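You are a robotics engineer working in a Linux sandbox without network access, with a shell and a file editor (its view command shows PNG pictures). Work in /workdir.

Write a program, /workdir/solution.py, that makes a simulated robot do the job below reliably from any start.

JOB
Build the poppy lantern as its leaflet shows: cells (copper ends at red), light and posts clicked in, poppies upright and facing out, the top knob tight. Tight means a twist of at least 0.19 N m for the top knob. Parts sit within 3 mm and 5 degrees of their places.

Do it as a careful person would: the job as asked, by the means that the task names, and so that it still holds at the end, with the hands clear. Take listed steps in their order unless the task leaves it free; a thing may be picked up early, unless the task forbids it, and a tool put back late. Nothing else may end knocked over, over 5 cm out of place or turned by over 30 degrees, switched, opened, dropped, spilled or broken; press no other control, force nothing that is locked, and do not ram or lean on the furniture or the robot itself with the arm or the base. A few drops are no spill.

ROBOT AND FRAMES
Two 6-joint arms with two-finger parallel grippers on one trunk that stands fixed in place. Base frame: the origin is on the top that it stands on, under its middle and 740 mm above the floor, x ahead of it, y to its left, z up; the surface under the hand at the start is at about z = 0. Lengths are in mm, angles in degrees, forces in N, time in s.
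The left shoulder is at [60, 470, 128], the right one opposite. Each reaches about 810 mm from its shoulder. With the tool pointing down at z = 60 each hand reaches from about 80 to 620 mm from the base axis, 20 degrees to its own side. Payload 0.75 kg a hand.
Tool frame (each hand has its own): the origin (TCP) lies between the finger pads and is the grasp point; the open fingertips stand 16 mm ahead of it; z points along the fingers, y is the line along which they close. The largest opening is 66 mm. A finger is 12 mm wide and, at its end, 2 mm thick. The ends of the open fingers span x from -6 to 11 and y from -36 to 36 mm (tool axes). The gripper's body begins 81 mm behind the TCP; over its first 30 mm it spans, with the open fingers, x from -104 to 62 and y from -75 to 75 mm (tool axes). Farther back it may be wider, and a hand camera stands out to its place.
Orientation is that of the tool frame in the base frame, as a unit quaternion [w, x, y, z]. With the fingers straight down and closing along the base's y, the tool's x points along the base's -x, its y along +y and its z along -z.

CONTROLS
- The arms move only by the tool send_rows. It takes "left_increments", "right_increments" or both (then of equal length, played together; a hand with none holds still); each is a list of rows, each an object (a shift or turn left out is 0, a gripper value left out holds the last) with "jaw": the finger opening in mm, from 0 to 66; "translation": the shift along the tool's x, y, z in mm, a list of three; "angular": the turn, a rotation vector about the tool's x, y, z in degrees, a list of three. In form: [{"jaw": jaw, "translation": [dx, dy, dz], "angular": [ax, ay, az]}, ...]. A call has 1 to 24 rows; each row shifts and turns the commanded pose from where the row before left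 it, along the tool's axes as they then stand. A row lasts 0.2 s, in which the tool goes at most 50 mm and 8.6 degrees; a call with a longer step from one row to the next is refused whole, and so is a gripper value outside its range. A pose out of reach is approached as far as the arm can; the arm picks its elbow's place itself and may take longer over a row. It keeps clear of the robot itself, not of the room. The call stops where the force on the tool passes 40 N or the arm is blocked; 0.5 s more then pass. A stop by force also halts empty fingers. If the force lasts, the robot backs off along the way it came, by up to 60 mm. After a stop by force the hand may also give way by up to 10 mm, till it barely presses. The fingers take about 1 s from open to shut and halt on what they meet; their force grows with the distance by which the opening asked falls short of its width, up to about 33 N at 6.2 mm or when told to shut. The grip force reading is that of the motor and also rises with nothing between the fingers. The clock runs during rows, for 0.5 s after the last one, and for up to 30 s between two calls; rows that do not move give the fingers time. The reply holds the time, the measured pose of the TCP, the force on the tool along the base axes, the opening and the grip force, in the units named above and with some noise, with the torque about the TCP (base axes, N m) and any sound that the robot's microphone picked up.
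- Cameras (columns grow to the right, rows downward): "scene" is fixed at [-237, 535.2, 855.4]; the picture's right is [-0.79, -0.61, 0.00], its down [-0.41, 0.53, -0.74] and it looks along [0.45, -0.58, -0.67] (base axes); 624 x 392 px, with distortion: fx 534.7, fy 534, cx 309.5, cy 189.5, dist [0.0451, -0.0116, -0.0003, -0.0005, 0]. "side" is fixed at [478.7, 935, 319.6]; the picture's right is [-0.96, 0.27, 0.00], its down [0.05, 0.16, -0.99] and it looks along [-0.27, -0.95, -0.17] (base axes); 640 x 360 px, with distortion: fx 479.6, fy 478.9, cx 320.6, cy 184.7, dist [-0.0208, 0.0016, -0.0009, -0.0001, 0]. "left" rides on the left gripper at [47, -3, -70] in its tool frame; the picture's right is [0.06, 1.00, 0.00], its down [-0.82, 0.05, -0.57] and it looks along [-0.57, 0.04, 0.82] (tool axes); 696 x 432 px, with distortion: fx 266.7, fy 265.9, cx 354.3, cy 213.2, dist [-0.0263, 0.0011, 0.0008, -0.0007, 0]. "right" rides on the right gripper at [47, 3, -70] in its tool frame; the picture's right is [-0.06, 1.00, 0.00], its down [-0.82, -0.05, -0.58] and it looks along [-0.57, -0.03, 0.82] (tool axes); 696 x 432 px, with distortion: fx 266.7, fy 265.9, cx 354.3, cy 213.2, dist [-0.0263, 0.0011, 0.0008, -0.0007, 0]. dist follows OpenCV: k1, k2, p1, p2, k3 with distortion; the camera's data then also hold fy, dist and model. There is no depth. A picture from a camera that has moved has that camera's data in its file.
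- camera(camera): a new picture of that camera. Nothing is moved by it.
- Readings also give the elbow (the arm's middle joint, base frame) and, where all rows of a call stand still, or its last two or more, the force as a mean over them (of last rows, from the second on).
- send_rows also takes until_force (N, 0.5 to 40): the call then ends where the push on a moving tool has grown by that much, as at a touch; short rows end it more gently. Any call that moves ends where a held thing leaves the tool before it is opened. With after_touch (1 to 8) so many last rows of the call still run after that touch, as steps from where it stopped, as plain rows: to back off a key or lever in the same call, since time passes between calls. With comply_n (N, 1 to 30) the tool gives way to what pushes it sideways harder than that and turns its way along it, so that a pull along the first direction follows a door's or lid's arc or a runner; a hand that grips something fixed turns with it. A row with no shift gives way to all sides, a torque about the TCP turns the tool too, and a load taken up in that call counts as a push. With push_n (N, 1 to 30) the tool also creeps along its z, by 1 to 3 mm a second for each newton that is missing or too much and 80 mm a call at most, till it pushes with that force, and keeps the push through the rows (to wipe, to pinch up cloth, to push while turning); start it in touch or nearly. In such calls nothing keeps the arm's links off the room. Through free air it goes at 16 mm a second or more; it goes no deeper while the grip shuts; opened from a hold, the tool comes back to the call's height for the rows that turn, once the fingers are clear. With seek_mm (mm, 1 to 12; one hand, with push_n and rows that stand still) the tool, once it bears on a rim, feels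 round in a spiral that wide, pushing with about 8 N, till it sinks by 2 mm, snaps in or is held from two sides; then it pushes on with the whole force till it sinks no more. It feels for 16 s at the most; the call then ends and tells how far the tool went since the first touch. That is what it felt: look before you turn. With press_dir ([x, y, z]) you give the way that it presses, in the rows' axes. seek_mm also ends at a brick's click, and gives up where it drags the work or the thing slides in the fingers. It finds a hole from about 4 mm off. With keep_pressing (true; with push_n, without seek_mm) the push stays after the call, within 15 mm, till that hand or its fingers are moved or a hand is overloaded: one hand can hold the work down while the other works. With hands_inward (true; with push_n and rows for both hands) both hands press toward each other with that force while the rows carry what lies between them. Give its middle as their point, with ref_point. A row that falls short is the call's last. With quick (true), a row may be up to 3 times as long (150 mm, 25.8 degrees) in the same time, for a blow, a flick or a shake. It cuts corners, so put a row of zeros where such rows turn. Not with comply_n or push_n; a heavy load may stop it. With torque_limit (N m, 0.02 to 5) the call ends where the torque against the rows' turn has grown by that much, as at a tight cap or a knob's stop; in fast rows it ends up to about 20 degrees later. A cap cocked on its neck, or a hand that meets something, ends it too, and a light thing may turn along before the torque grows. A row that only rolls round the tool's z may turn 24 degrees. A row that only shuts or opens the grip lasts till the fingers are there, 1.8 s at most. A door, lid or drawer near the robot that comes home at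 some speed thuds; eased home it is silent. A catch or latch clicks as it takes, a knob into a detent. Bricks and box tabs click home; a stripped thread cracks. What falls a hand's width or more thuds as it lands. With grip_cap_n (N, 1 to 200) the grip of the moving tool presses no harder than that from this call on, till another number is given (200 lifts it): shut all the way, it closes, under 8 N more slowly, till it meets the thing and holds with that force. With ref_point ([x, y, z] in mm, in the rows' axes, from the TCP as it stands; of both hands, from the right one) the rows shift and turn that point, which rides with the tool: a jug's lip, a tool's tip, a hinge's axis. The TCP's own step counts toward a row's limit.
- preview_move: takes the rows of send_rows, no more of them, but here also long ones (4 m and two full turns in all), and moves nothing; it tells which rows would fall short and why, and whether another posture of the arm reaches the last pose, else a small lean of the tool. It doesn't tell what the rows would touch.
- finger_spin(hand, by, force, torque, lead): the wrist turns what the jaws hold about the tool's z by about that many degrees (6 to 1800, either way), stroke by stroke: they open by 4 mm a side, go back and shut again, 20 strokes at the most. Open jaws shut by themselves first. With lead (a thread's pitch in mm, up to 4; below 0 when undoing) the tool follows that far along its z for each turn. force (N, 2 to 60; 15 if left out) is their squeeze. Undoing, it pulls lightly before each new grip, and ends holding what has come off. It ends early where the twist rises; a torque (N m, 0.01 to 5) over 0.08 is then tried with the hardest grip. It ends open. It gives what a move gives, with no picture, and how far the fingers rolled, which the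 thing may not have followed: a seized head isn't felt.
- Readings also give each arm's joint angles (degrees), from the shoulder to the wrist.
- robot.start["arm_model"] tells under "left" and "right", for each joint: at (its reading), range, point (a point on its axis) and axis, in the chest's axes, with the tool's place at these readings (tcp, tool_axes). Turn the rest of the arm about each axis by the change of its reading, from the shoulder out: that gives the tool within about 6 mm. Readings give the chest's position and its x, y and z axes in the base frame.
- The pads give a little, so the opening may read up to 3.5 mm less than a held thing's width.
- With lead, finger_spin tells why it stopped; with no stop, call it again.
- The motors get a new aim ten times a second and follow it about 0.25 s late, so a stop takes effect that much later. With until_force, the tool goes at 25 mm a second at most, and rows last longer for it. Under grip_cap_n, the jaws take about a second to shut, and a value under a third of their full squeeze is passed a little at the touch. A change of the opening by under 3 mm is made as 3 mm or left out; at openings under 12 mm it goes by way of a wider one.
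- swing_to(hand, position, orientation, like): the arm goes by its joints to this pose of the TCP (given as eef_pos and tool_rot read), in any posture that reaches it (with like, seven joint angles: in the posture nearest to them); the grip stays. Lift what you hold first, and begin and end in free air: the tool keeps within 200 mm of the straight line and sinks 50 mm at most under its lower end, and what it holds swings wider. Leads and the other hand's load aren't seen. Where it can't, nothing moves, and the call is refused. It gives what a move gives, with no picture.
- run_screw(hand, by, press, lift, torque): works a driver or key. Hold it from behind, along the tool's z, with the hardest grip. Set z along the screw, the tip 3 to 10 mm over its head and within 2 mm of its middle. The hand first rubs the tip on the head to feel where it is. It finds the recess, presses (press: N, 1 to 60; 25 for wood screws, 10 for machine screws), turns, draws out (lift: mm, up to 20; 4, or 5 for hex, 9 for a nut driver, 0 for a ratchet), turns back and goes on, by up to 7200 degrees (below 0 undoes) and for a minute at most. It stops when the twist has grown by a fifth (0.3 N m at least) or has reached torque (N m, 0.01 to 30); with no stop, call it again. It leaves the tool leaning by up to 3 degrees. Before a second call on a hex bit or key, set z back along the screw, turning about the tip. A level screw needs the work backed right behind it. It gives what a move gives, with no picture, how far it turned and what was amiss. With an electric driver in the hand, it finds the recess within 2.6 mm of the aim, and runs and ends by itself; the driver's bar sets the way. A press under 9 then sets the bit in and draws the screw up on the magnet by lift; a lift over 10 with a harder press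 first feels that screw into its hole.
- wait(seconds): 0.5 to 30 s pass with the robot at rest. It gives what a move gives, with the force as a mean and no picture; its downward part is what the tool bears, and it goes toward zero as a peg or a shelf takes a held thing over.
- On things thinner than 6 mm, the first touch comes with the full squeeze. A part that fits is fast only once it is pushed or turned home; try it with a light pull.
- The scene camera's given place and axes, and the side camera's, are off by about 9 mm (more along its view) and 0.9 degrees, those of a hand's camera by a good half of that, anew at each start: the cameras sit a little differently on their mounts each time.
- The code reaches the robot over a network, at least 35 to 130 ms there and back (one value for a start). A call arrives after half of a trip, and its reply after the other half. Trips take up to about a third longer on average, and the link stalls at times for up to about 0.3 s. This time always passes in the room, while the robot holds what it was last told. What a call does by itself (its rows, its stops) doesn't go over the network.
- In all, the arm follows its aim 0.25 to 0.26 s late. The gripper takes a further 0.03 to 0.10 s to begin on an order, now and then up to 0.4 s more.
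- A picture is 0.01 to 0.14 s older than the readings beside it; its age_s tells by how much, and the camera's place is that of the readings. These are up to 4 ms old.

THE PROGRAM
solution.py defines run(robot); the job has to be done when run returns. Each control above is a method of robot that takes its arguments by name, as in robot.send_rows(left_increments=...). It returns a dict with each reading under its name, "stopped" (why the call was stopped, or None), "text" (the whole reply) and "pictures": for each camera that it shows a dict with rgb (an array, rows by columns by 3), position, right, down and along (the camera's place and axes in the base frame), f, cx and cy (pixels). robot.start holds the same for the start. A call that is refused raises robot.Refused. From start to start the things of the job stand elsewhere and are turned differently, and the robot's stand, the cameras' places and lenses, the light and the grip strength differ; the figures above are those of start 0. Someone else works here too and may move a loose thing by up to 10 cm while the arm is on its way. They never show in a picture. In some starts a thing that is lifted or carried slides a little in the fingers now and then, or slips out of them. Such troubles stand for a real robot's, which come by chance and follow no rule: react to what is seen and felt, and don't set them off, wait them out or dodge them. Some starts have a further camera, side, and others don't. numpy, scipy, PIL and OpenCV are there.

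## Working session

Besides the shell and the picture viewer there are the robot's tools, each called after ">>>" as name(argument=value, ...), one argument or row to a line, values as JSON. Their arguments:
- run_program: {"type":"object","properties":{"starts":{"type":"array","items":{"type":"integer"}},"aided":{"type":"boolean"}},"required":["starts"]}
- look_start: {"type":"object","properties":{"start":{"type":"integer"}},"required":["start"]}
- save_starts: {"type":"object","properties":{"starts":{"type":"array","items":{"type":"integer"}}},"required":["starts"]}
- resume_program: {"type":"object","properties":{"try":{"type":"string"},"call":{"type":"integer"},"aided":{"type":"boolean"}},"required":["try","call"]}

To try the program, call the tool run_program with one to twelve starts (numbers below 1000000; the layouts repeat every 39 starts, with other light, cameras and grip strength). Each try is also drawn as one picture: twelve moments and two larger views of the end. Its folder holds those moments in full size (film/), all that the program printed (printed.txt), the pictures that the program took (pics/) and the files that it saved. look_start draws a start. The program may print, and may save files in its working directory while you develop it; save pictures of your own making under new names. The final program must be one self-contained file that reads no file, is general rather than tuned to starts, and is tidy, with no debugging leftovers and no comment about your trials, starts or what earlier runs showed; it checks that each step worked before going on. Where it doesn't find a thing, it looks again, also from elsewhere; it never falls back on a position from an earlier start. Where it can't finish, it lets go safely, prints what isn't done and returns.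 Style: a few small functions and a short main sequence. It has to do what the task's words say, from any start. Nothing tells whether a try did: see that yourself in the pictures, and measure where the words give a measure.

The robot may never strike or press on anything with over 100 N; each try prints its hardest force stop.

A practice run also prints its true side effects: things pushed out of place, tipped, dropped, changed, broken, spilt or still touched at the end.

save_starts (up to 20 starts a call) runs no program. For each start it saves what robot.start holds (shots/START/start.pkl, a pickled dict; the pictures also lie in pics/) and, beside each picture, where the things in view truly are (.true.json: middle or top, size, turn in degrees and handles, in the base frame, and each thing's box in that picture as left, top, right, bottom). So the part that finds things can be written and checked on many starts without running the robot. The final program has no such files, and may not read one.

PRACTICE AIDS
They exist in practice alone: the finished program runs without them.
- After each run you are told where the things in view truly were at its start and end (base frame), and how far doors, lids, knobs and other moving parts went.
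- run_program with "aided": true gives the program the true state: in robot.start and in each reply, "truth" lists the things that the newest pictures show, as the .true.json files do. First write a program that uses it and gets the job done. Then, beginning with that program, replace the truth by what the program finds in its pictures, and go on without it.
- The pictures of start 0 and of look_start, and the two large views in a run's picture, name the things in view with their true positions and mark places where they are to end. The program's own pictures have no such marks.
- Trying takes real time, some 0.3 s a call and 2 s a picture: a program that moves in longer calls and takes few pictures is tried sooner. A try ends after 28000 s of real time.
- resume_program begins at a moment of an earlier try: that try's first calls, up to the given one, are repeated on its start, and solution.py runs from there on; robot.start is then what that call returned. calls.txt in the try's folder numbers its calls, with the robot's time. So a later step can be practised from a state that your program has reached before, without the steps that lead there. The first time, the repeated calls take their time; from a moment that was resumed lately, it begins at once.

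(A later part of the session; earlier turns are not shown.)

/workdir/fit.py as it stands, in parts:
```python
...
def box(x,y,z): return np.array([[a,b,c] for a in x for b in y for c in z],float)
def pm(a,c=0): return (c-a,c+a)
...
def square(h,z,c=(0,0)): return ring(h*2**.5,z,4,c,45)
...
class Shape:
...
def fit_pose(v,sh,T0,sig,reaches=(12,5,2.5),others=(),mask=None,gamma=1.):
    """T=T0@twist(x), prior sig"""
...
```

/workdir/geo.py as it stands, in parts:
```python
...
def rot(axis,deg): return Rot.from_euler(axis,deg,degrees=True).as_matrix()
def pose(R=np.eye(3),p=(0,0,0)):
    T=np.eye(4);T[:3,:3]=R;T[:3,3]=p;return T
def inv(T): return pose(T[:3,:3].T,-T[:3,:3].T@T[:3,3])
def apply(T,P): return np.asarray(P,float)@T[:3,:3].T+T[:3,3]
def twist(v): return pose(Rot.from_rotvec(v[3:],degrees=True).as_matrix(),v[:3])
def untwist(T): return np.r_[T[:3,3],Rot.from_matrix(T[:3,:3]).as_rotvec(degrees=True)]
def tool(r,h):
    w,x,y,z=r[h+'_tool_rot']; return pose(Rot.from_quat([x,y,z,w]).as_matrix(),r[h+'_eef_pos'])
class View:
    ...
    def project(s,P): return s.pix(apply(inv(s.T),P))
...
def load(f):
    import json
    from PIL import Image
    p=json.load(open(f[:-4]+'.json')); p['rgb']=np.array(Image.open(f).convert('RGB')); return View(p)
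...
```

View /workdir/v/a.png

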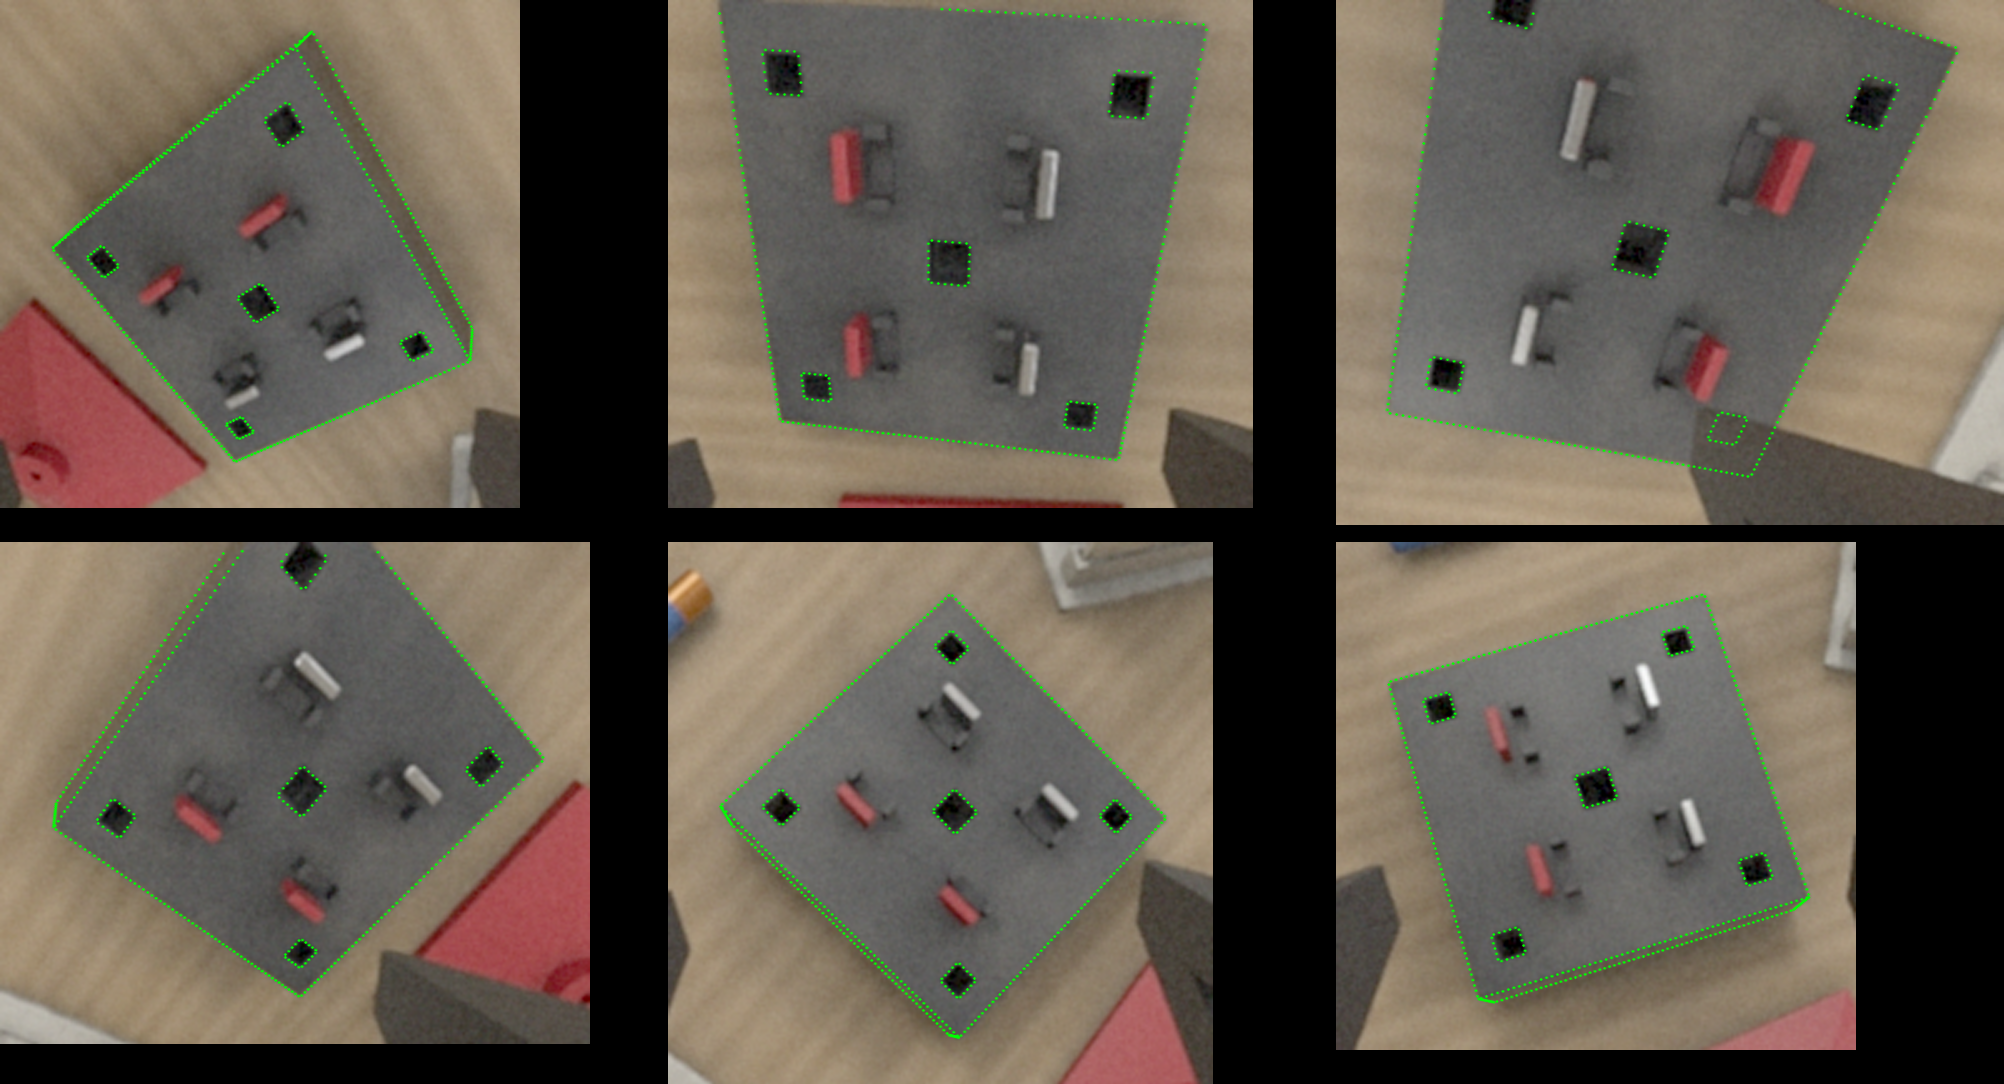

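```bash
cd /workdir; cat > t3.py <<'E'
from fit import *
import pickle
UP=np.array([0,0,1.])
def base(top=26,a=46.5,h=5,hc=6.3):
    return Shape([box(pm(62),pm(62),(0,top))],[(square(h,top,(i*a,j*a)),UP) for i in(-1,1) for j in (-1,1)]+[(square(hc,top),UP)])
B=base()
def finger_mask():
    m=np.zeros((432,696),np.uint8)
    cv2.fillPoly(m,[np.array([[0,245],[250,165],[262,200],[185,432],[0,432]]),np.array([[696,215],[428,155],[420,190],[505,432],[696,432]])],1); return m>0
M=finger_mask()
out={}
rng=np.random.default_rng(0)
for run,T0 in (('runs/006_start0',pose(rot('z',-97),[229,-102,0])),('runs/006_start2',pose(rot('z',-94),[299,-68,0]))):
    st,log=pickle.load(open(run+'/log.pkl','rb'))
    res=[];prev=T0
    for r in log:
        v=View(r['pictures']['right'])
        best=None
        for k in range(60):
            T,sc,d=fit_pose(v,B,prev@twist(rng.normal(size=6)*[8,8,5,1,1,2]*(k>0)),[10,10,10,4,4,4],(20,10,5,2.5,2.5),mask=M)
            if d is not None and len(d['i'])>230 and (best is None or sc>best[1]): best=T,sc,d
            if best and best[1]>.69 and k>3: break
        if best is None or best[1]<.64: print('miss'); continue
        T,sc,d=best; prev=T
        res.append((r,T,sc,d)); 
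    out[run]=(T0,res)
pickle.dump(out,open('v/basefits.pkl','wb'))
# geometry: mean outward residual per feature
for gamma in (1,2.2):
  for run,(T0,res) in out.items():
    rows=[];rhs=[];W=[]
    A=np.zeros((5,5));b=np.zeros(5)
    for r,T,sc,d in res:
        v=View(r['pictures']['right'])
        T,sc,d=fit_pose(v,B,T,[10,10,10,4,4,4],(2.5,2.5),mask=M,gamma=gamma)
        i=d['i']; uv=v.project(apply(T,B.P[i]))
        J=[((v.project(apply(T@twist(.01*e),B.P[i]))-uv)*d['n']).sum(1)*100 for e in np.eye(6)]
        G=[]
        P=B.P[i]; hole=(B.k[i]<0)&(np.abs(P[:,0])>20); cen=(B.k[i]<0)&~hole
        c=np.sign(P)*[46.5,46.5,0]
        for dP in (np.c_[0*P[:,:2],(P[:,2]-26)/26], hole[:,None]*np.sign(P)*[1,1,0], hole[:,None]*(P-c)*[.2,.2,0], cen[:,None]*P*[1/6.3,1/6.3,0]):
            G.append(((v.project(apply(T,P+.01*dP))-uv)*d['n']).sum(1)*100)
        J=np.array(J).T*np.sqrt(d['w'])[:,None];G=np.array(G).T*np.sqrt(d['w'])[:,None]; y=d['res']*np.sqrt(d['w'])
        Q=np.linalg.pinv(J); rows.append(G-J@(Q@G)); rhs.append(y-J@(Q@y))
    print(gamma,run,len(res),np.linalg.lstsq(np.vstack(rows),np.concatenate(rhs))[0]+[26,46.5,5,6.3])
E
time python3 t3.py
```

```text
miss
miss
miss
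miss
miss
1 runs/006_start0 38 [25.97925475 46.2044196   4.88233778  6.40206439]
1 runs/006_start2 37 [26.48991225 46.20811971  4.98637629  6.50432052]
2.2 runs/006_start0 38 [25.93253807 46.11789809  5.1842132   6.69512676]
2.2 runs/006_start2 37 [25.97140102 46.14623222  5.20051592  6.71572775]
real	0m30.355s
user	0m29.953s
sys	0m0.520s
```

```bash
cd /workdir; cat > kin.py <<'E'
from geo import *
SIDE={'left':1,'right':-1}
def frames(hand,q):
    """q: 6 angles deg (nominal, base-frame convention). returns joint frames and tool"""
    T=pose(rot('z',q[0]),[60,470*SIDE[hand],128]); F=[T]
    T=T@pose(rot('y',q[1])); F.append(T)
    T=T@pose(rot('y',q[2]),[59.55,0,300]); F.append(T)
    T=T@pose(rot('z',q[3]),[0,0,200]); F.append(T)
    T=T@pose(rot('y',q[4]),[0,0,100]); F.append(T)
    T=T@pose(rot('z',q[5]),[0,0,200]); F.append(T)
    return F
E
cat > t4.py <<'E'
from kin import *
import pickle
out=pickle.load(open('v/basefits.pkl','rb'))
for run,(T0,res) in out.items():
    st,_=pickle.load(open(run+'/log.pkl','rb'))
    am=st['arm_model']['right']; P=np.array(am['point']);print(np.linalg.norm(np.diff(P,axis=0),axis=1),np.linalg.norm(P[5]-am['tcp']))
    E=[]
    for r,T,sc,d in res:
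        q=np.delete(r['right_joint angles'],2)
        E.append(untwist(inv(frames('right',q)[-1])@tool(r,'right')))
    E=np.array(E);print(E.mean(0).round(2),E.std(0).round(2))
    Mo=np.array([untwist(inv(tool(r,'right'))@View(r['pictures']['right']).T) for r,T,sc,d in res]);print(Mo.mean(0).round(2),Mo.std(0).round(2))
st=pickle.load(open('shots/2/start.pkl','rb'))
print(st['left_joint angles'],st['left_eef_pos'],st['left_tool_rot'],st['arm_model']['left'])
E
python3 t4.py
```

```text
[ 48.           0.         305.91672069 200.01862413  99.96519394
 104.70506196] 199.70973937191945Traceback (most recent call last):
  File "/workdir/t4.py", line 9, in <module>
    q=np.delete(r['right_joint angles'],2)
                ~^^^^^^^^^^^^^^^^^^^^^^
KeyError: 'right_joint angles'
```

```bash
cd /workdir; cat >> kin.py <<'E'
UPPER=np.hypot(59.55,300); BEND=np.degrees(np.arctan2(59.55,300))
def wrap(a): return (np.asarray(a)+180)%360-180
def ik(hand,T,flip=False):
    w=T[:3,3]-200*T[:3,2]-[60,470*SIDE[hand],128]
    q0=np.degrees(np.arctan2(w[1],w[0])); r=np.hypot(w[0],w[1]); d=np.hypot(r,w[2])
    c=(d*d-UPPER**2-300**2)/(2*UPPER*300)
    if abs(c)>1: return None
    e=np.arccos(c); q1=np.degrees(np.arctan2(r,w[2])-np.arctan2(300*np.sin(e),UPPER+300*np.cos(e)))-BEND; q2=np.degrees(e)+BEND
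    M=(rot('z',q0)@rot('y',q1+q2)).T@T[:3,:3]
    a,b,c=Rot.from_matrix(M).as_euler('ZYZ',degrees=True)
    if flip: a,b,c=a+180,-b,c+180
    return wrap([q0,q1,q2,a,b,c])
E
cat > t4.py <<'E'
from kin import *
import pickle
np.set_printoptions(suppress=True,linewidth=200)
r=pickle.load(open('runs/006_start0/log.pkl','rb'))[1][0]; print(r.keys())
for s in (0,2,5,7,13):
  st=pickle.load(open(f'shots/{s}/start.pkl','rb'))
  for h in ('left','right'):
    print(h,np.delete(st[h+'_joint angles'],2),ik(h,tool(st,h)).round(1),untwist(inv(tool(st,h))@View(st['pictures'][h]).T).round(2), st['pictures'][h]['f'],st['pictures'][h]['cx'],st['pictures'][h]['cy'])
E
python3 t4.py
```

```text
dict_keys(['stopped', 'text', 'taken', 'truth', 'pictures', 'cmd'])
left [  0.   -2.6  81.2  -0.1 102.3  -0.2] [ -0.   -2.7  81.3   0.1 102.2   0.3] [ 48.17  -2.95 -69.84 -28.13 -26.32  83.61] 266.7 354.3 213.2
right [ 25.4 -19.9  97.4  -0.1 103.1  25.3] [ 25.4 -19.9  97.3  -0.1 103.1  25.4] [ 47.25   2.18 -69.14 -26.96 -28.41  90.23] 266.7 354.3 213.2
left [ 63.7  37.7  35.1   0.1 108.2  63.3] [-63.7  37.7  35.2  -0.  108.2 -63.3] [ 48.14  -2.77 -69.97 -28.1  -26.4   83.66] 266.7 354.3 213.2
right [ 36.4  -8.6  77.4   0.1 112.   36.2] [ 36.4  -8.7  77.4   0.1 112.   36.2] [ 47.43   2.77 -69.45 -26.81 -28.53  90.21] 266.7 354.3 213.2
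left [ 55.1  33.4  42.5   0.  105.   54.7] [-55.1  33.3  42.6   0.1 105.  -54.8] [ 47.34  -2.5  -69.86 -27.96 -26.37  83.64] 266.7 354.3 213.2
right [15.  -0.5 83.4 -0.1 97.9 14.9] [15.  -0.5 83.4 -0.  97.9 15. ] [ 47.53   2.52 -69.25 -26.69 -28.53  90.22] 266.7 354.3 213.2
left [ 63.7  37.9  34.6   0.1 108.5  63.3] [-63.7  37.9  34.6  -0.1 108.4 -63.3] [ 46.73  -3.7  -69.68 -28.11 -26.4   83.55] 266.7 354.3 213.2
right [ 15.6 -14.9  94.2  -0.2 101.4  15.5] [ 15.6 -14.9  94.1  -0.2 101.4  15.6] [ 46.75   2.89 -68.95 -26.85 -28.49  90.14] 266.7 354.3 213.2
left [ 62.5  36.1  27.5   0.1 117.4  62.1] [-62.5  36.1  27.3   0.  117.6 -62.1] [ 47.64  -3.56 -69.88 -28.07 -26.46  83.51] 266.7 354.3 213.2
right [ 49.4   1.5  77.5   0.1 101.6  49.2] [ 49.4   1.6  77.4   0.1 101.7  49.1] [ 46.88   2.52 -69.26 -26.98 -28.65  90.14] 266.7 354.3 213.2
```

```bash
cd /workdir; cat > t5.py <<'E'
from kin import *
import pickle
np.set_printoptions(suppress=True,linewidth=200)
out=pickle.load(open('v/basefits.pkl','rb'))
MOUNT=twist([47.2,2.6,-69.3,-26.85,-28.5,90.2])
def torques(hand,q):
    F=frames(hand,q); com=[(1,[20,0,200],.8),(2,[0,0,120],.35),(3,[0,0,50],.4),(4,[0,0,50],.15),(5,[0,0,70],.7)]
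    ax=[2,1,1,2,1,2]; t=np.zeros(6)
    for k,c,m in com:
        p=apply(F[k],c) if k<5 else apply(F[5],[5,0,-110])
        for j in range(k+1):
            o=F[j][:3,3] if j<5 else F[4][:3,3]
            t[j]+=np.cross(p-o,[0,0,-9.81*m])@F[j][:3,ax[j]]/1000
    return t
for run,(T0,res) in out.items():
    D=[]
    for r,T,sc,d in res:
        v=View(r['pictures']['right']); q=ik('right',v.T@inv(MOUNT))
        D.append((q,torques('right',q),inv(v.T)@T,d['H'],T,ik('right',pose(r['cmd'][1],r['cmd'][0]))))
    def model(x,q,t,mode):
        dq=np.r_[0,x[3:7],0]
        if mode>=1: dq=dq+np.r_[0,x[13:17],0]*t
        if mode>=2: dq=dq+np.r_[0,0,0,x[17],x[18],x[19]]*np.tanh(t/.05)
        if mode>=3: dq=dq+x[20:26]*(q-qm)/100
        return frames('right',q+dq)[-1]@MOUNT@twist(x[7:13])
    qm=np.mean([d[0] for d in D],0)
    for mode in (0,1,2,3):
        def resid(x,raw=False):
            Tb=T0@twist([x[0],x[1],0,0,0,x[2]]); o=[]
            for q,t,CT,H,_,_ in D:
                e=untwist(inv(inv(model(x,q,t,mode))@Tb)@CT)
                o.append(e if raw else e/[.5,.5,.7,.3,.3,.15])
            return np.array(o) if raw else np.r_[np.concatenate(o),x/10]
        s=least_squares(resid,np.zeros(26),loss='soft_l1')
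        e=resid(s.x,True); x=s.x.round(2)
        print(run,mode,'rms',e.std(0).round(2),'mad',(np.median(np.abs(e),0)*1.48).round(2),'\n base',x[:3],'off',x[3:7],'mount',x[7:13],'comp',x[13:17],'play',x[17:20],'scale',x[20:])
    print(np.c_[[d[0] for d in D],[d[0]-d[5] for d in D],[d[1][1:] for d in D],e].round(2)[:20])
E
time python3 t5.py
```

```text
runs/006_start0 0 rms [0.3  0.28 0.43 0.3  0.24 0.09] mad [0.27 0.21 0.41 0.29 0.23 0.07] 
 base [ 0.53 -1.99  0.45] off [ 0.07 -0.12 -0.01  0.83] mount [ 4.25 -1.46 -0.49  0.23  0.88 -0.43] comp [0. 0. 0. 0.] play [0. 0. 0.] scale [0. 0. 0. 0. 0. 0.]
runs/006_start0 1 rms [0.29 0.29 0.43 0.3  0.23 0.09] mad [0.27 0.22 0.42 0.26 0.22 0.07] 
 base [ 0.87 -2.11  0.44] off [-0.05 -0.2  -0.    0.81] mount [ 4.25 -1.46 -0.45  0.24  0.88 -0.42] comp [ 0.01  0.04  0.1  -0.08] play [0. 0. 0.] scale [0. 0. 0. 0. 0. 0.]
runs/006_start0 2 rms [0.29 0.29 0.43 0.3  0.23 0.09] mad [0.26 0.21 0.41 0.25 0.22 0.07] 
 base [ 0.9  -2.11  0.44] off [-0.06 -0.2  -0.01  0.81] mount [ 4.26 -1.43 -0.44  0.24  0.87 -0.42] comp [ 0.01  0.05  0.08 -0.16] play [ 0.    0.01 -0.08] scale [0. 0. 0. 0. 0. 0.]
runs/006_start0 3 rms [0.28 0.27 0.43 0.3  0.21 0.09] mad [0.29 0.18 0.39 0.25 0.17 0.07] 
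 base [ 1.2  -2.27  0.42] off [-1.17 -0.24  0.    0.95] mount [ 4.29 -1.86  0.22  0.25  0.86 -0.4 ] comp [0.18 0.04 0.17 0.02] play [-0.    0.01 -0.04] scale [ 0.28 -1.04  0.55  0.03  0.44 -0.01]
[[  86.48   -1.5    96.79  -18.5    83.37   36.74   -0.02    0.21    0.19    0.21    0.26    0.31    4.8     3.87    0.2    -0.01    0.01    0.13    0.2    -0.39    0.15   -0.1    -0.01]
 [  70.35   18.49   77.13   -5.77   91.56   71.78    0.03    0.09    1.16   -0.1    -0.48    0.02    6.81    3.78    0.04   -0.1     0.01    0.25   -0.07   -0.28    0.06   -0.07    0.05]
 [  70.21   19.65   78.3    -0.88   84.   -118.21    0.1     0.18    0.54    0.03   -0.15    0.08    6.99    3.85    0.04   -0.01   -0.      0.09   -0.05   -0.13    0.16   -0.32    0.09]
 [  78.81    1.29   94.9    -8.61   83.59  135.02   -0.13    1.39    0.08    0.19   -0.06   -0.07    5.13    3.9     0.08    0.03   -0.      0.1    -0.17   -0.19    0.1    -0.14    0.04]
 [  36.93   -9.1   114.83   39.14   70.71   72.08   -0.15    1.08    0.23   -0.21    0.14   -0.28    3.91    3.83   -0.42   -0.01   -0.01   -0.55   -0.37   -0.5    -0.01   -0.12   -0.03]
 [  38.83   22.26   77.59   36.18   97.74   59.08   -0.26    0.14    1.04   -0.17   -0.48    0.25    7.03    3.64   -0.42   -0.2    -0.      0.18    0.02    0.69    0.64    0.05    0.01]
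 [  64.22   -7.17   99.97    2.81   75.84   99.82   -0.08    1.16    0.17    0.12    0.14   -0.06    4.33    4.03   -0.07    0.14   -0.01    0.     -0.14    0.7     0.03   -0.11    0.03]
 [  56.1    12.06   92.49    8.2    83.04  -93.66    0.2     0.12    0.85   -0.26   -0.25    0.47    6.06    3.68   -0.06   -0.09   -0.     -0.46   -0.34   -0.15    0.25   -0.18   -0.04]
 [  61.52   14.36   77.62    6.96   89.24  129.53   -0.23    0.17    1.05   -0.07   -0.35   -0.15    6.51    3.9    -0.11    0.01    0.     -0.03   -0.15   -0.12   -0.06   -0.12   -0.05]
 [  67.83   18.18   79.7    -5.54   94.49  -91.24   -0.17    0.18    0.36    0.06   -0.4     0.26    6.71    3.71    0.1    -0.15   -0.01   -0.01   -0.07   -0.07    0.33   -0.23    0.08]
 [  80.56   35.48   58.95  -20.87  112.17  -33.95   -0.12    0.21    0.94    0.46   -0.48   -0.07    8.08    3.55    0.24   -0.32    0.      0.14   -0.32    0.11    0.08    0.14    0.06]
 [  57.71    5.04   99.51   10.85   74.37  -21.62    0.05    1.35    0.33   -0.1    -0.03   -0.13    5.39    3.75   -0.11   -0.02   -0.01    0.25    0.07    0.34    0.12   -0.85    0.02]
 [  41.99    4.79  107.65   31.65   71.39   95.36    0.08    1.33    0.02   -0.22    0.28   -0.26    5.21    3.6    -0.34   -0.07    0.01   -0.09    0.15    0.38    0.31   -0.05   -0.04]
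 [  69.52   45.02   30.23   -4.19  117.   -123.63   -0.16    0.23    1.55    0.25   -0.73    0.15    8.85    3.64    0.07   -0.13   -0.01    0.34    0.06   -0.41    0.46    0.08    0.12]
 [  87.66    9.31   96.18  -19.87   82.55  -17.59   -0.11    1.22    0.54    0.33   -0.29   -0.32    5.73    3.64    0.24   -0.13    0.01    0.35    0.12   -0.17    0.2    -0.11    0.  ]
 [  80.88    8.64   87.94   -8.65   86.59   29.38    0.12    1.41    0.87    0.07   -0.36   -0.35    5.82    3.8     0.09   -0.07    0.01    0.23    0.07    0.14   -0.06   -0.25    0.02]
 [  79.89   -3.86  100.36  -14.56   71.61 -107.41    0.09    1.06    0.47    0.01    0.11    0.57    4.69    4.03    0.19    0.15    0.      0.07    0.03    0.      0.37   -0.19    0.  ]
 [  50.31    6.35   86.61   18.75   97.34   92.77    0.05    0.31    0.78   -0.23   -0.36   -0.37    5.55    3.77   -0.25   -0.12    0.01    0.23    0.11    0.64    0.01   -0.09    0.07]
 [  58.86   15.39   84.56   -0.17   83.42  -28.13   -0.13    0.2     0.85   -0.04    0.28    0.42    6.48    3.77    0.02   -0.07   -0.     -0.6    -0.69   -1.04   -0.55    0.35   -0.17]
 [  81.14   10.57   95.46  -18.14   74.7   124.28   -0.05    1.44    0.3     0.06   -0.04    0.07    5.99    3.76    0.17    0.     -0.01    0.25    0.06   -0.5    -0.15   -0.08    0.02]]
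runs/006_start2 0 rms [6.29 1.   0.7  0.48 0.85 0.42] mad [0.32 0.35 0.54 0.31 0.38 0.18] 
 base [ 5.79  0.1  -0.52] off [ 0.39 -0.17 -2.83  1.88] mount [ 4.    0.39  3.85 -0.11  2.52 -3.58] comp [0. 0. 0. 0.] play [0. 0. 0.] scale [0. 0. 0. 0. 0. 0.]
runs/006_start2 1 rms [6.29 1.01 0.68 0.48 0.83 0.42] mad [0.3  0.32 0.45 0.34 0.38 0.15] 
 base [ 6.1  -0.18 -0.52] off [ 0.13  0.4  -2.81  1.93] mount [ 4.1   0.01  4.62 -0.05  2.49 -3.59] comp [ 0.01 -0.13  0.34  0.42] play [0. 0. 0.] scale [0. 0. 0. 0. 0. 0.]
runs/006_start2 2 rms [6.3  1.   0.68 0.48 0.83 0.41] mad [0.34 0.26 0.47 0.31 0.39 0.12] 
 base [ 6.03 -0.23 -0.49] off [ 0.15  0.32 -2.8   1.92] mount [ 4.05 -0.02  4.41 -0.09  2.51 -3.63] comp [ 0.01 -0.11  0.29  0.18] play [-0.    0.03  0.54] scale [0. 0. 0. 0. 0. 0.]
runs/006_start2 3 rms [6.28 0.99 0.63 0.48 0.84 0.39] mad [0.25 0.21 0.38 0.28 0.33 0.17] 
 base [ 7.04 -1.13 -0.56] off [-1.3   0.34 -2.76  2.16] mount [ 3.93 -0.94  5.89 -0.06  2.5  -3.53] comp [ 0.19 -0.1   0.56  0.92] play [-0.01  0.    0.54] scale [ 0.72 -0.57  0.7   0.14  0.74  0.03]
[[  34.76    5.2    98.63   38.53   73.81   71.82   -0.      1.32    0.16   -0.43    0.21   -0.07    5.5     3.84   -0.43   -0.02   -0.01   -0.19   -0.03    0.54   -0.05   -0.45   -0.01]
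 [  37.09   41.45   45.45   37.67  109.59   65.58   -0.12    0.49    0.75   -0.2    -0.16    0.22    8.65    3.67   -0.42   -0.16   -0.      0.45   -0.18    0.38    0.4     0.06    0.12]
 [  38.97   18.58   88.98   30.61   77.22   95.88   -0.1     1.68    0.05   -0.24    0.21   -0.18    6.73    3.69   -0.36   -0.07    0.01   -0.46   -0.35   -0.4    -0.36    0.58   -0.32]
 [  56.76   17.86   91.86   13.4    82.35   46.93  -21.93    1.9     7.33   34.31   -0.4    73.73    6.47    3.51   -0.17   -0.17    0.      0.48   -0.12    0.23    0.07   -0.37   -0.24]
 [  70.13    6.24   89.65  -11.63   71.9  -116.6    -0.24    1.54    1.28    0.35    0.72    1.51    5.81    4.04    0.16    0.16    0.      0.17   -0.17    0.37   -0.12   -0.15    0.16]
 [  55.48   12.36   77.46   10.47  103.16   54.66    9.2    -8.75   13.14   -8.26   -1.91  -36.76    6.13    3.72   -0.15   -0.17    0.     -0.11    0.34   -0.11    1.2     0.62   -0.05]
 [  77.71   17.11   75.11  -19.17   92.04  -48.98    0.08    1.59    1.01    0.15   -0.25   -0.08    6.71    3.82    0.25   -0.07    0.01   29.09   -4.13    0.22    0.69   -3.54   -1.38]
 [  78.49   23.25   73.82  -28.68   84.12 -114.69   -0.04    0.24    1.06    0.38   -0.23    0.35    7.36    3.88    0.35   -0.01   -0.01   26.25   -4.23    2.65   -0.34   -3.39   -1.8 ]
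 [  69.82   45.79   28.79   -9.41  117.07  142.94    0.14    1.21    1.21    0.02   -0.53   -0.33    8.9     3.64    0.08   -0.11   -0.     -0.4     0.14    0.07   -0.15    0.22    0.22]
 [  58.89  -13.45  123.92   12.89   42.15  143.09    0.2     0.78    0.38   -0.3    -0.03    0.27    3.6     4.     -0.11    0.33   -0.     -0.31    0.83   -1.28    1.27   -0.03   -0.17]
 [  40.91    2.15  104.69   33.48   69.26  113.18   -0.03    0.18    0.88   -0.49   -0.1     0.31    5.15    3.82   -0.36    0.02    0.01    0.09   -0.24   -0.12    0.06    0.37   -0.35]
 [  51.09   33.23   46.15   -2.23  109.15 -135.73   -0.13    0.31    0.96    0.08   -0.26    0.15    8.1     3.75    0.05   -0.08   -0.     -0.08    0.42    0.24    0.57    0.55    0.06]
 [  41.58   40.82   44.88   23.96  105.86  107.56   -0.      0.91    0.83   -0.33    0.17   -0.34    8.68    3.75   -0.3    -0.11    0.01    0.09    0.04   -0.13    0.19   -0.01    0.  ]
 [  39.82   44.15   39.05   34.93  108.11   64.85    0.01    0.22    1.33   -0.45   -0.33    0.04    8.86    3.7    -0.4    -0.11   -0.      0.62    0.1     0.3     0.51   -0.04    0.26]
 [  69.14   48.59   30.33   -9.54  112.66   37.11    0.08    0.28    1.21    0.22   -0.32    0.16    9.09    3.66    0.08   -0.16    0.01   -0.16    0.46   -0.7     0.3    -0.16    0.16]
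 [  88.61    8.53   94.67  -39.22   83.93  -58.14    0.      1.22    0.29    0.47   -0.02    0.15    5.74    3.73    0.45   -0.12    0.01   -0.38    0.1    -0.44   -0.03    0.13    0.12]
 [  44.15   38.03   39.52   20.06  104.58  108.24    0.08    0.55    0.59   -0.3     0.15   -0.1     8.5     3.78   -0.26   -0.01    0.     -0.03   -0.09    0.28    0.39   -0.21    0.16]
 [  56.24   18.11   69.47  -15.34   91.39    4.32  -10.58    2.79   -3.9     4.22    1.93   28.17    6.86    3.87    0.18   -0.02    0.01   -0.25   -0.36   -0.84   -1.43   -0.83    0.15]
 [  62.52    0.84   96.62    0.89   70.79  -30.33   -0.09    1.27    0.15   -0.18    0.27    0.38    5.16    3.97    0.01    0.11    0.      0.02    0.      0.2     0.26   -0.26   -0.06]
 [  52.95   20.09   74.2     9.71   88.05   69.2     0.16    0.39    0.83   -0.22   -0.14   -0.22    7.03    3.84   -0.15   -0.04   -0.      0.23   -0.11    0.24   -0.16   -0.03    0.07]]
real	0m14.854s
user	0m14.952s
sys	0m0.084s
```

```bash
cd /workdir
cat geo.py > solution.py; sed 1d kin.py >> solution.py; cat >> solution.py <<'E'
import pickle
DOWN = np.diag([-1.,1.,-1.])
def quat(R):
    q=Rot.from_matrix(R).as_quat(); return [float(q[3]),float(q[0]),float(q[1]),float(q[2])]
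def run(robot):
    log=[]
    robot.swing_to(hand='left',position=[300,400,300],orientation=quat(DOWN))
    for P in ([250,-100,200],[230,-330,200]):
        T=pose(DOWN,P); robot.swing_to(hand='right',position=P,orientation=quat(DOWN))
        q0=ik('right',T); cur=[q0]
        def go(tag,qs):
            rows=[]
            for q in qs:
                d=untwist(inv(frames('right',cur[0])[-1])@frames('right',q)[-1]); cur[0]=q
                rows.append({'translation':d[:3].tolist(),'angular':d[3:].tolist()})
            r=robot.send_rows(right_increments=rows)
            log.append((tag,q0,cur[0],r))
        sg=np.array([1,1,-1,1,1,1])
        for a in list(np.arange(0,2,.1))+list(np.arange(2,-1,-.1))+list(np.arange(-1,.01,.1)): go('ramp',[q0+a*sg])
        D=np.array([.25,.6,.5,.35,.4,.35])*sg
        rng=np.random.default_rng(0)
        for mode,amps in enumerate(([1.5,-1.35,1.2,-1.05,.9,-.75,.6,-.45,.3,-.15,0],np.repeat([1.5,-1.35,1.2,-1.05,.9,-.75,.6,-.45,.3,-.15,0],2),np.r_[np.linspace(2,.3,22)*np.tile([1,-1],11),0])):
            for k in range(6):
                go('away',[q0+rng.choice([-2,2],6)]*2+[q0])
                go(f'dither{mode}',[q0+a*D for a in amps])
    pickle.dump(log,open('log.pkl','wb'))
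E

```

```text
(no output)
```

>>> run_program(
  starts=[0,2,5],
)

```text
start 0: the program ran to its end; ended at 304 s after 197 calls; force stops 0; side effects: none; picture: runs/007_start0/film.png
truly, at the start (base frame, mm): lantern base middle [229.0, -102.0, 21.0], turned -97.0 degrees; poppy pane middle [135.0, 119.0, 52.0], turned -124.0 degrees; poppy pane middle [165.0, 98.0, 52.0], turned -124.0 degrees; poppy pane middle [199.0, 75.0, 52.0], turned -124.0 degrees; poppy pane middle [229.0, 55.0, 52.0], turned -124.0 degrees; top frame middle [373.0, -337.0, 24.0], turned -166.0 degrees; lantern roof middle [395.0, -104.0, 19.0], turned -91.0 degrees; lantern cell middle [90.0, -111.0, 7.0], turned 85.0 degrees; lantern cell middle [129.0, -312.0, 13.0], turned 145.0 degrees; light stick middle [408.0, -213.0, 10.0], turned -140.0 degrees; grooved post middle [238.0, -260.0, 65.0], turned -90.0 degrees; grooved post middle [238.0, -299.0, 65.0], turned -90.0 degrees; grooved post middle [237.0, -338.0, 65.0], turned -90.0 degrees; grooved post middle [237.0, -377.0, 65.0], turned -90.0 degrees; top knob middle [374.0, 98.0, 15.0], turned 141.0 degrees; spacer sleeve middle [360.0, 456.0, 26.0], turned 90.0 degrees
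truly, at the end (base frame, mm): lantern base middle [229.0, -102.0, 21.0], turned -97.0 degrees; poppy pane middle [135.0, 119.0, 52.0], turned -124.0 degrees; poppy pane middle [165.0, 98.0, 52.0], turned -124.0 degrees; poppy pane middle [199.0, 75.0, 52.0], turned -124.0 degrees; poppy pane middle [229.0, 55.0, 52.0], turned -124.0 degrees; top frame middle [373.0, -337.0, 24.0], turned -166.0 degrees; lantern roof middle [395.0, -104.0, 19.0], turned -91.0 degrees; lantern cell middle [90.0, -111.0, 7.0], turned 85.0 degrees; lantern cell middle [129.0, -312.0, 13.0], turned 145.0 degrees; light stick middle [408.0, -213.0, 10.0], turned -140.0 degrees; grooved post middle [238.0, -260.0, 65.0], turned -90.0 degrees; grooved post middle [238.0, -299.0, 65.0], turned -90.0 degrees; grooved post middle [237.0, -338.0, 65.0], turned -90.0 degrees; grooved post middle [237.0, -377.0, 65.0], turned -90.0 degrees; top knob middle [374.0, 98.0, 15.0], turned 141.0 degrees; parts stand middle [193.0, -318.0, 10.0], turned -90.0 degrees

start 2: the program ran to its end; ended at 302 s after 197 calls; force stops 0; side effects: none; picture: runs/007_start2/film.png
truly, at the start (base frame, mm): lantern base middle [299.0, -68.0, 21.0], turned -94.0 degrees; poppy pane middle [195.0, 87.0, 52.0], turned -82.0 degrees; poppy pane middle [231.0, 92.0, 52.0], turned -82.0 degrees; poppy pane middle [271.0, 98.0, 52.0], turned -82.0 degrees; poppy pane middle [307.0, 103.0, 52.0], turned -82.0 degrees; top frame middle [442.0, -260.0, 24.0], turned -94.0 degrees; lantern roof middle [448.0, -99.0, 19.0], turned -89.0 degrees; lantern cell middle [184.0, -43.0, 7.0], turned 64.0 degrees; lantern cell middle [293.0, -247.0, 17.0], turned -87.0 degrees; light stick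 middle [330.0, -421.0, 10.0], turned 43.0 degrees; grooved post middle [339.0, -221.0, 65.0], turned -87.0 degrees; grooved post middle [341.0, -260.0, 65.0], turned -87.0 degrees; grooved post middle [344.0, -299.0, 65.0], turned -87.0 degrees; grooved post middle [346.0, -338.0, 65.0], turned -87.0 degrees; top knob middle [397.0, 76.0, 15.0], turned -146.0 degrees; panel rack middle [251.0, 95.0, 10.0], turned -82.0 degrees
truly, at the end (base frame, mm): lantern base middle [299.0, -68.0, 21.0], turned -94.0 degrees; poppy pane middle [195.0, 87.0, 52.0], turned -82.0 degrees; poppy pane middle [231.0, 92.0, 52.0], turned -82.0 degrees; poppy pane middle [271.0, 98.0, 52.0], turned -82.0 degrees; poppy pane middle [307.0, 103.0, 52.0], turned -82.0 degrees; top frame middle [442.0, -260.0, 24.0], turned -94.0 degrees; lantern roof middle [448.0, -99.0, 19.0], turned -89.0 degrees; lantern cell middle [184.0, -43.0, 7.0], turned 64.0 degrees; lantern cell middle [293.0, -247.0, 17.0], turned -87.0 degrees; light stick middle [330.0, -421.0, 10.0], turned 43.0 degrees; grooved post middle [339.0, -221.0, 65.0], turned -87.0 degrees; grooved post middle [341.0, -260.0, 65.0], turned -87.0 degrees; grooved post middle [344.0, -299.0, 65.0], turned -87.0 degrees; grooved post middle [346.0, -338.0, 65.0], turned -87.0 degrees; top knob middle [397.0, 76.0, 15.0], turned -146.0 degrees; parts stand middle [298.0, -282.0, 10.0], turned -87.0 degrees

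start 5: the program ran to its end; ended at 295 s after 197 calls; force stops 0; side effects: none; picture: runs/007_start5/film.png
truly, at the start (base frame, mm): lantern base middle [157.0, -31.0, 21.0], turned -113.0 degrees; poppy pane middle [166.0, 133.0, 52.0], turned -76.0 degrees; poppy pane middle [201.0, 142.0, 52.0], turned -76.0 degrees; poppy pane middle [241.0, 152.0, 52.0], turned -76.0 degrees; poppy pane middle [276.0, 161.0, 52.0], turned -76.0 degrees; top frame middle [438.0, -201.0, 24.0], turned -97.0 degrees; lantern roof middle [389.0, -21.0, 19.0], turned -105.0 degrees; lantern cell middle [182.0, -215.0, 7.0], turned -117.0 degrees; lantern cell middle [212.0, -151.0, 10.0], turned 151.0 degrees; light stick middle [404.0, -367.0, 10.0], turned -71.0 degrees; grooved post middle [340.0, -161.0, 65.0], turned -93.0 degrees; grooved post middle [338.0, -200.0, 65.0], turned -93.0 degrees; grooved post middle [336.0, -239.0, 65.0], turned -93.0 degrees; grooved post middle [334.0, -278.0, 65.0], turned -93.0 degrees; top knob middle [374.0, 126.0, 15.0], turned 167.0 degrees; panel rack middle [221.0, 147.0, 10.0], turned -76.0 degrees
truly, at the end (base frame, mm): lantern base middle [157.0, -31.0, 21.0], turned -113.0 degrees; poppy pane middle [166.0, 133.0, 52.0], turned -76.0 degrees; poppy pane middle [201.0, 142.0, 52.0], turned -76.0 degrees; poppy pane middle [241.0, 152.0, 52.0], turned -76.0 degrees; poppy pane middle [276.0, 161.0, 52.0], turned -76.0 degrees; top frame middle [438.0, -201.0, 24.0], turned -97.0 degrees; lantern roof middle [389.0, -21.0, 19.0], turned -105.0 degrees; lantern cell middle [182.0, -215.0, 7.0], turned -117.0 degrees; lantern cell middle [212.0, -151.0, 10.0], turned 151.0 degrees; light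 stick middle [404.0, -367.0, 10.0], turned -71.0 degrees; grooved post middle [340.0, -161.0, 65.0], turned -93.0 degrees; grooved post middle [338.0, -200.0, 65.0], turned -93.0 degrees; grooved post middle [336.0, -239.0, 65.0], turned -93.0 degrees; grooved post middle [334.0, -278.0, 65.0], turned -93.0 degrees; top knob middle [374.0, 126.0, 15.0], turned 167.0 degrees; parts stand middle [292.0, -217.0, 10.0], turned -93.0 degrees
```

```bash
cd /workdir; cat > t6.py <<'E'
from kin import *
import pickle,glob
np.set_printoptions(suppress=True,linewidth=200,precision=2)
try:
    import matplotlib; matplotlib.use('Agg'); import matplotlib.pyplot as plt; print('mpl')
except Exception as e: print(e)
for n,f in enumerate(sorted(glob.glob('runs/007*/log.pkl'))):
    log=pickle.load(open(f,'rb'))
    for half in (log[:len(log)//2],log[len(log)//2:]):
        E={}
        for tag,q0,qc,r in half: E.setdefault(tag,[]).append(np.r_[ik('right',tool(r,'right'))-qc,r['right_eef_pos']])
        print(f,q0)
        R=np.array(E['ramp'])[:,:6]
        if n==0 and half[0] is log[0]: print(R[:,:].T)
        up=R[14:21];dn=R[36:51]
        print(' ramp mid',(up.mean(0)+dn.mean(0))/2,'half',abs(up.mean(0)-dn.mean(0))/2,'sd',dn.std(0))
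        for k in E:
            if k!='ramp': print(' ',k,np.mean(E[k],0),np.std(E[k],0))
E
python3 t6.py
```

```text
No module named 'matplotlib'
runs/007_start0/log.pkl [62.82 11.09 81.    0.   87.91 62.82]
[[-0.01 -0.1  -0.19 -0.09 -0.14  0.01 -0.01  0.04  0.01  0.03 -0.02 -0.14 -0.15 -0.14 -0.15 -0.18 -0.08 -0.13 -0.01 -0.09 -0.17 -0.03  0.07  0.17  0.1   0.07  0.16  0.15  0.13  0.08  0.13 -0.03
   0.05  0.18  0.2   0.28  0.3   0.2   0.13  0.1   0.12  0.14  0.04  0.12  0.12  0.11  0.2   0.19  0.08  0.13  0.28  0.18  0.09 -0.01 -0.1  -0.25 -0.15  0.02  0.02 -0.11 -0.12]
 [ 0.29  0.22  0.16  0.21  0.23  0.21  0.09  0.19  0.2   0.1   0.08  0.17  0.07  0.1   0.05  0.13  0.22  0.15  0.11  0.15  0.2   0.29  0.39  0.52  0.57  0.68  0.79  0.91  0.96  1.08  1.13  1.21
   1.35  1.48  1.57  1.63  1.64  1.75  1.8   1.79  1.91  1.52  1.54  1.44  1.52  1.61  1.72  1.82  1.88  1.66  1.69  1.57  1.44  1.34  1.21  1.11  0.92  0.86  0.78  0.61  0.56]
 [ 0.78  0.81  0.84  0.82  0.82  0.74  0.87  0.93  0.93  1.02  0.99  0.88  0.98  1.05  1.1   1.    0.83  0.89  0.89  0.78  0.82  0.7   0.58  0.44  0.38  0.26  0.22  0.19  0.16  0.05  0.31  0.21
   0.06 -0.05 -0.15  0.01  0.12 -0.04 -0.08 -0.03 -0.2   0.28  0.24  0.48  0.36  0.24  0.13  0.03 -0.03  0.11  0.02  0.14  0.29  0.37  0.54  0.65  0.84  0.84  0.7   0.86  0.69]
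 [-0.02 -0.11 -0.21 -0.31 -0.31 -0.4  -0.5  -0.44 -0.44 -0.53 -0.02 -0.07 -0.16 -0.21 -0.3  -0.25 -0.29 -0.39 -0.32 -0.36 -0.4  -0.3  -0.2  -0.1  -0.01  0.08  0.08  0.17  0.27  0.36  0.35  0.44
   0.03  0.08  0.17 -0.03  0.06  0.15  0.14  0.14  0.23  0.29  0.28  0.02  0.12  0.22  0.06  0.16  0.25  0.    0.   -0.1  -0.04 -0.14 -0.24  0.17 -0.03 -0.13 -0.02 -0.07 -0.17]
 [ 0.22  0.15  0.08 -0.05 -0.11 -0.12 -0.23 -0.28 -0.34 -0.43 -0.43 -0.36 -0.46 -0.51 -0.61 -0.48 -0.36 -0.45 -0.32 -0.2  -0.24 -0.1   0.01  0.13  0.23  0.36  0.07  0.09  0.17  0.26  0.01  0.13
   0.25  0.43  0.54  0.27  0.25  0.4   0.45  0.45  0.6  -0.06  0.01 -0.08  0.05  0.18  0.28  0.38  0.48  0.08  0.19  0.08 -0.07 -0.16 -0.3  -0.14 -0.29 -0.33 -0.11 -0.3  -0.18]
 [-0.24 -0.1  -0.18 -0.09 -0.14  0.   -0.01 -0.08 -0.12 -0.1  -0.18 -0.29 -0.3  -0.3  -0.31 -0.46 -0.36 -0.4  -0.18 -0.13 -0.22 -0.07  0.03  0.12  0.06  0.03  0.11  0.1   0.08  0.03 -0.04 -0.2
  -0.1   0.03  0.05  0.14  0.17  0.06 -0.   -0.02 -0.01  0.13  0.04  0.13  0.25  0.13  0.23  0.22  0.11  0.18  0.34  0.23  0.14  0.04 -0.05 -0.23 -0.12  0.04  0.03 -0.1  -0.11]]
 ramp mid [ 0.02  0.91  0.5  -0.09 -0.07 -0.08] half [0.13 0.77 0.4  0.24 0.31 0.21] sd [0.07 0.14 0.18 0.09 0.21 0.1 ]
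  away [  -0.13    0.94    0.67    0.06   -0.17   -0.13  250.23 -101.12  189.7 ] [0.11 0.81 0.44 0.2  0.37 0.26 1.   1.15 6.16]
  dither0 [  -0.04    1.1     0.46    0.04   -0.06    0.01  250.02 -100.28  189.6 ] [0.06 0.39 0.16 0.06 0.14 0.12 0.46 0.64 2.49]
  dither1 [  -0.08    0.88    0.56    0.     -0.11   -0.14  250.22 -100.87  190.67] [0.02 0.09 0.14 0.05 0.15 0.1  0.19 0.34 0.78]
  dither2 [  -0.11    0.91    0.58   -0.12   -0.21   -0.05  250.93 -100.87  190.4 ] [0.06 0.14 0.13 0.1  0.11 0.13 0.36 0.4  1.35]
runs/007_start0/log.pkl [ 39.47 -26.17 120.66   0.    85.5   39.47]
 ramp mid [ 0.06  0.4   0.49  0.01 -0.09  0.16] half [0.01 0.38 0.45 0.15 0.38 0.04] sd [0.13 0.11 0.07 0.15 0.14 0.14]
  away [   0.07    0.53    0.55    0.08   -0.06    0.23  228.63 -330.42  195.13] [0.25 0.4  0.45 0.26 0.32 0.3  1.3  1.32 3.25]
  dither0 [   0.05    0.45    0.45    0.01   -0.12    0.16  229.23 -330.37  195.92] [0.07 0.06 0.05 0.09 0.05 0.16 0.24 0.18 0.33]
  dither1 [   0.1     0.43    0.64    0.17   -0.26    0.3   228.53 -329.93  195.05] [0.1  0.08 0.1  0.09 0.08 0.18 0.32 0.26 0.37]
  dither2 [   0.08    0.6     0.39    0.17   -0.06    0.35  228.97 -329.67  195.7 ] [0.05 0.05 0.1  0.05 0.11 0.06 0.21 0.07 0.56]
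runs/007_start2/log.pkl [62.82 11.09 81.    0.   87.91 62.82]
 ramp mid [-0.02  1.01  0.33 -0.    0.08 -0.05] half [0.12 0.73 0.49 0.27 0.22 0.3 ] sd [0.08 0.11 0.13 0.14 0.15 0.1 ]
  away [  -0.08    0.95    0.71    0.12   -0.22   -0.07  249.78 -100.84  189.39] [0.19 0.83 0.57 0.25 0.44 0.32 1.51 1.54 6.55]
  dither0 [  -0.      1.09    0.44    0.05   -0.09   -0.06  249.82 -100.02  189.8 ] [0.07 0.32 0.23 0.07 0.08 0.1  0.7  0.84 1.84]
  dither1 [  -0.1     0.87    0.66    0.01   -0.26   -0.06  250.37 -100.82  190.25] [0.1  0.08 0.06 0.1  0.03 0.2  0.41 0.28 0.66]
  dither2 [  -0.21    0.95    0.65    0.07   -0.29   -0.4   250.95 -100.85  189.73] [0.06 0.13 0.12 0.06 0.08 0.14 0.38 0.75 0.52]
runs/007_start2/log.pkl [ 39.47 -26.17 120.66   0.    85.5   39.47]
 ramp mid [ 0.03  0.36  0.53  0.08 -0.09 -0.03] half [0.04 0.41 0.56 0.19 0.29 0.12] sd [0.12 0.15 0.07 0.08 0.11 0.12]
  away [   0.18    0.48    0.56    0.1    -0.08    0.25  228.28 -330.07  195.26] [0.24 0.4  0.56 0.26 0.3  0.36 1.68 1.35 3.69]
  dither0 [  -0.09    0.38    0.52    0.03   -0.12   -0.09  229.23 -330.93  195.82] [0.07 0.07 0.08 0.05 0.03 0.14 0.32 0.31 0.48]
  dither1 [   0.14    0.47    0.67    0.07   -0.25    0.21  228.58 -330.18  194.72] [0.12 0.09 0.09 0.07 0.1  0.12 0.45 0.67 0.49]
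  dither2 [   0.      0.52    0.46    0.11   -0.01   -0.01  228.83 -330.45  195.62] [0.12 0.09 0.21 0.06 0.19 0.12 0.52 0.34 0.79]
runs/007_start5/log.pkl [62.82 11.09 81.    0.   87.91 62.82]
 ramp mid [ 0.02  0.95  0.41 -0.09  0.08 -0.01] half [0.14 0.82 0.42 0.23 0.2  0.06] sd [0.06 0.09 0.13 0.1  0.2  0.06]
  away [  -0.09    0.99    0.59    0.04   -0.08   -0.06  250.04 -100.97  189.73] [0.11 0.8  0.5  0.22 0.34 0.21 1.18 1.42 6.76]
  dither0 [   0.02    1.13    0.43   -0.01   -0.04   -0.04  249.82 -100.08  189.57] [0.05 0.33 0.07 0.12 0.19 0.1  0.12 0.25 2.3 ]
  dither1 [  -0.04    0.89    0.58   -0.04   -0.14   -0.04  250.08 -100.77  190.53] [0.08 0.06 0.14 0.07 0.14 0.15 0.4  0.51 0.63]
  dither2 [  -0.11    0.9     0.63   -0.09   -0.3    -0.12  250.88 -100.73  190.23] [0.03 0.13 0.1  0.07 0.13 0.14 0.35 0.33 1.16]
runs/007_start5/log.pkl [ 39.47 -26.17 120.66   0.    85.5   39.47]
 ramp mid [ 1.09  2.9  -1.89 -0.15  0.19  0.8 ] half [0.18 0.5  0.47 0.07 0.31 0.11] sd [0.11 0.16 0.09 0.11 0.11 0.12]
  away [   1.08    3.11   -2.47    1.63   -1.51    1.53  238.01 -310.26  200.76] [0.53 0.39 0.72 1.25 1.33 0.77 2.8  7.08 4.53]
  dither0 [   1.19    2.99   -2.15    0.11   -0.04    1.08  236.17 -318.18  199.4 ] [0.15 0.12 0.6  0.66 0.6  0.68 1.7  5.01 2.84]
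  dither1 [   1.42    3.02   -3.21    1.67   -1.55    2.44  239.18 -307.13  204.93] [0.08 0.09 0.04 0.07 0.07 0.1  0.21 0.24 0.26]
  dither2 [   1.56    3.12   -2.14    2.93   -3.01    1.03  236.72 -302.77  199.15] [0.07 0.06 0.46 0.57 0.61 0.69 1.03 1.68 2.41]
```

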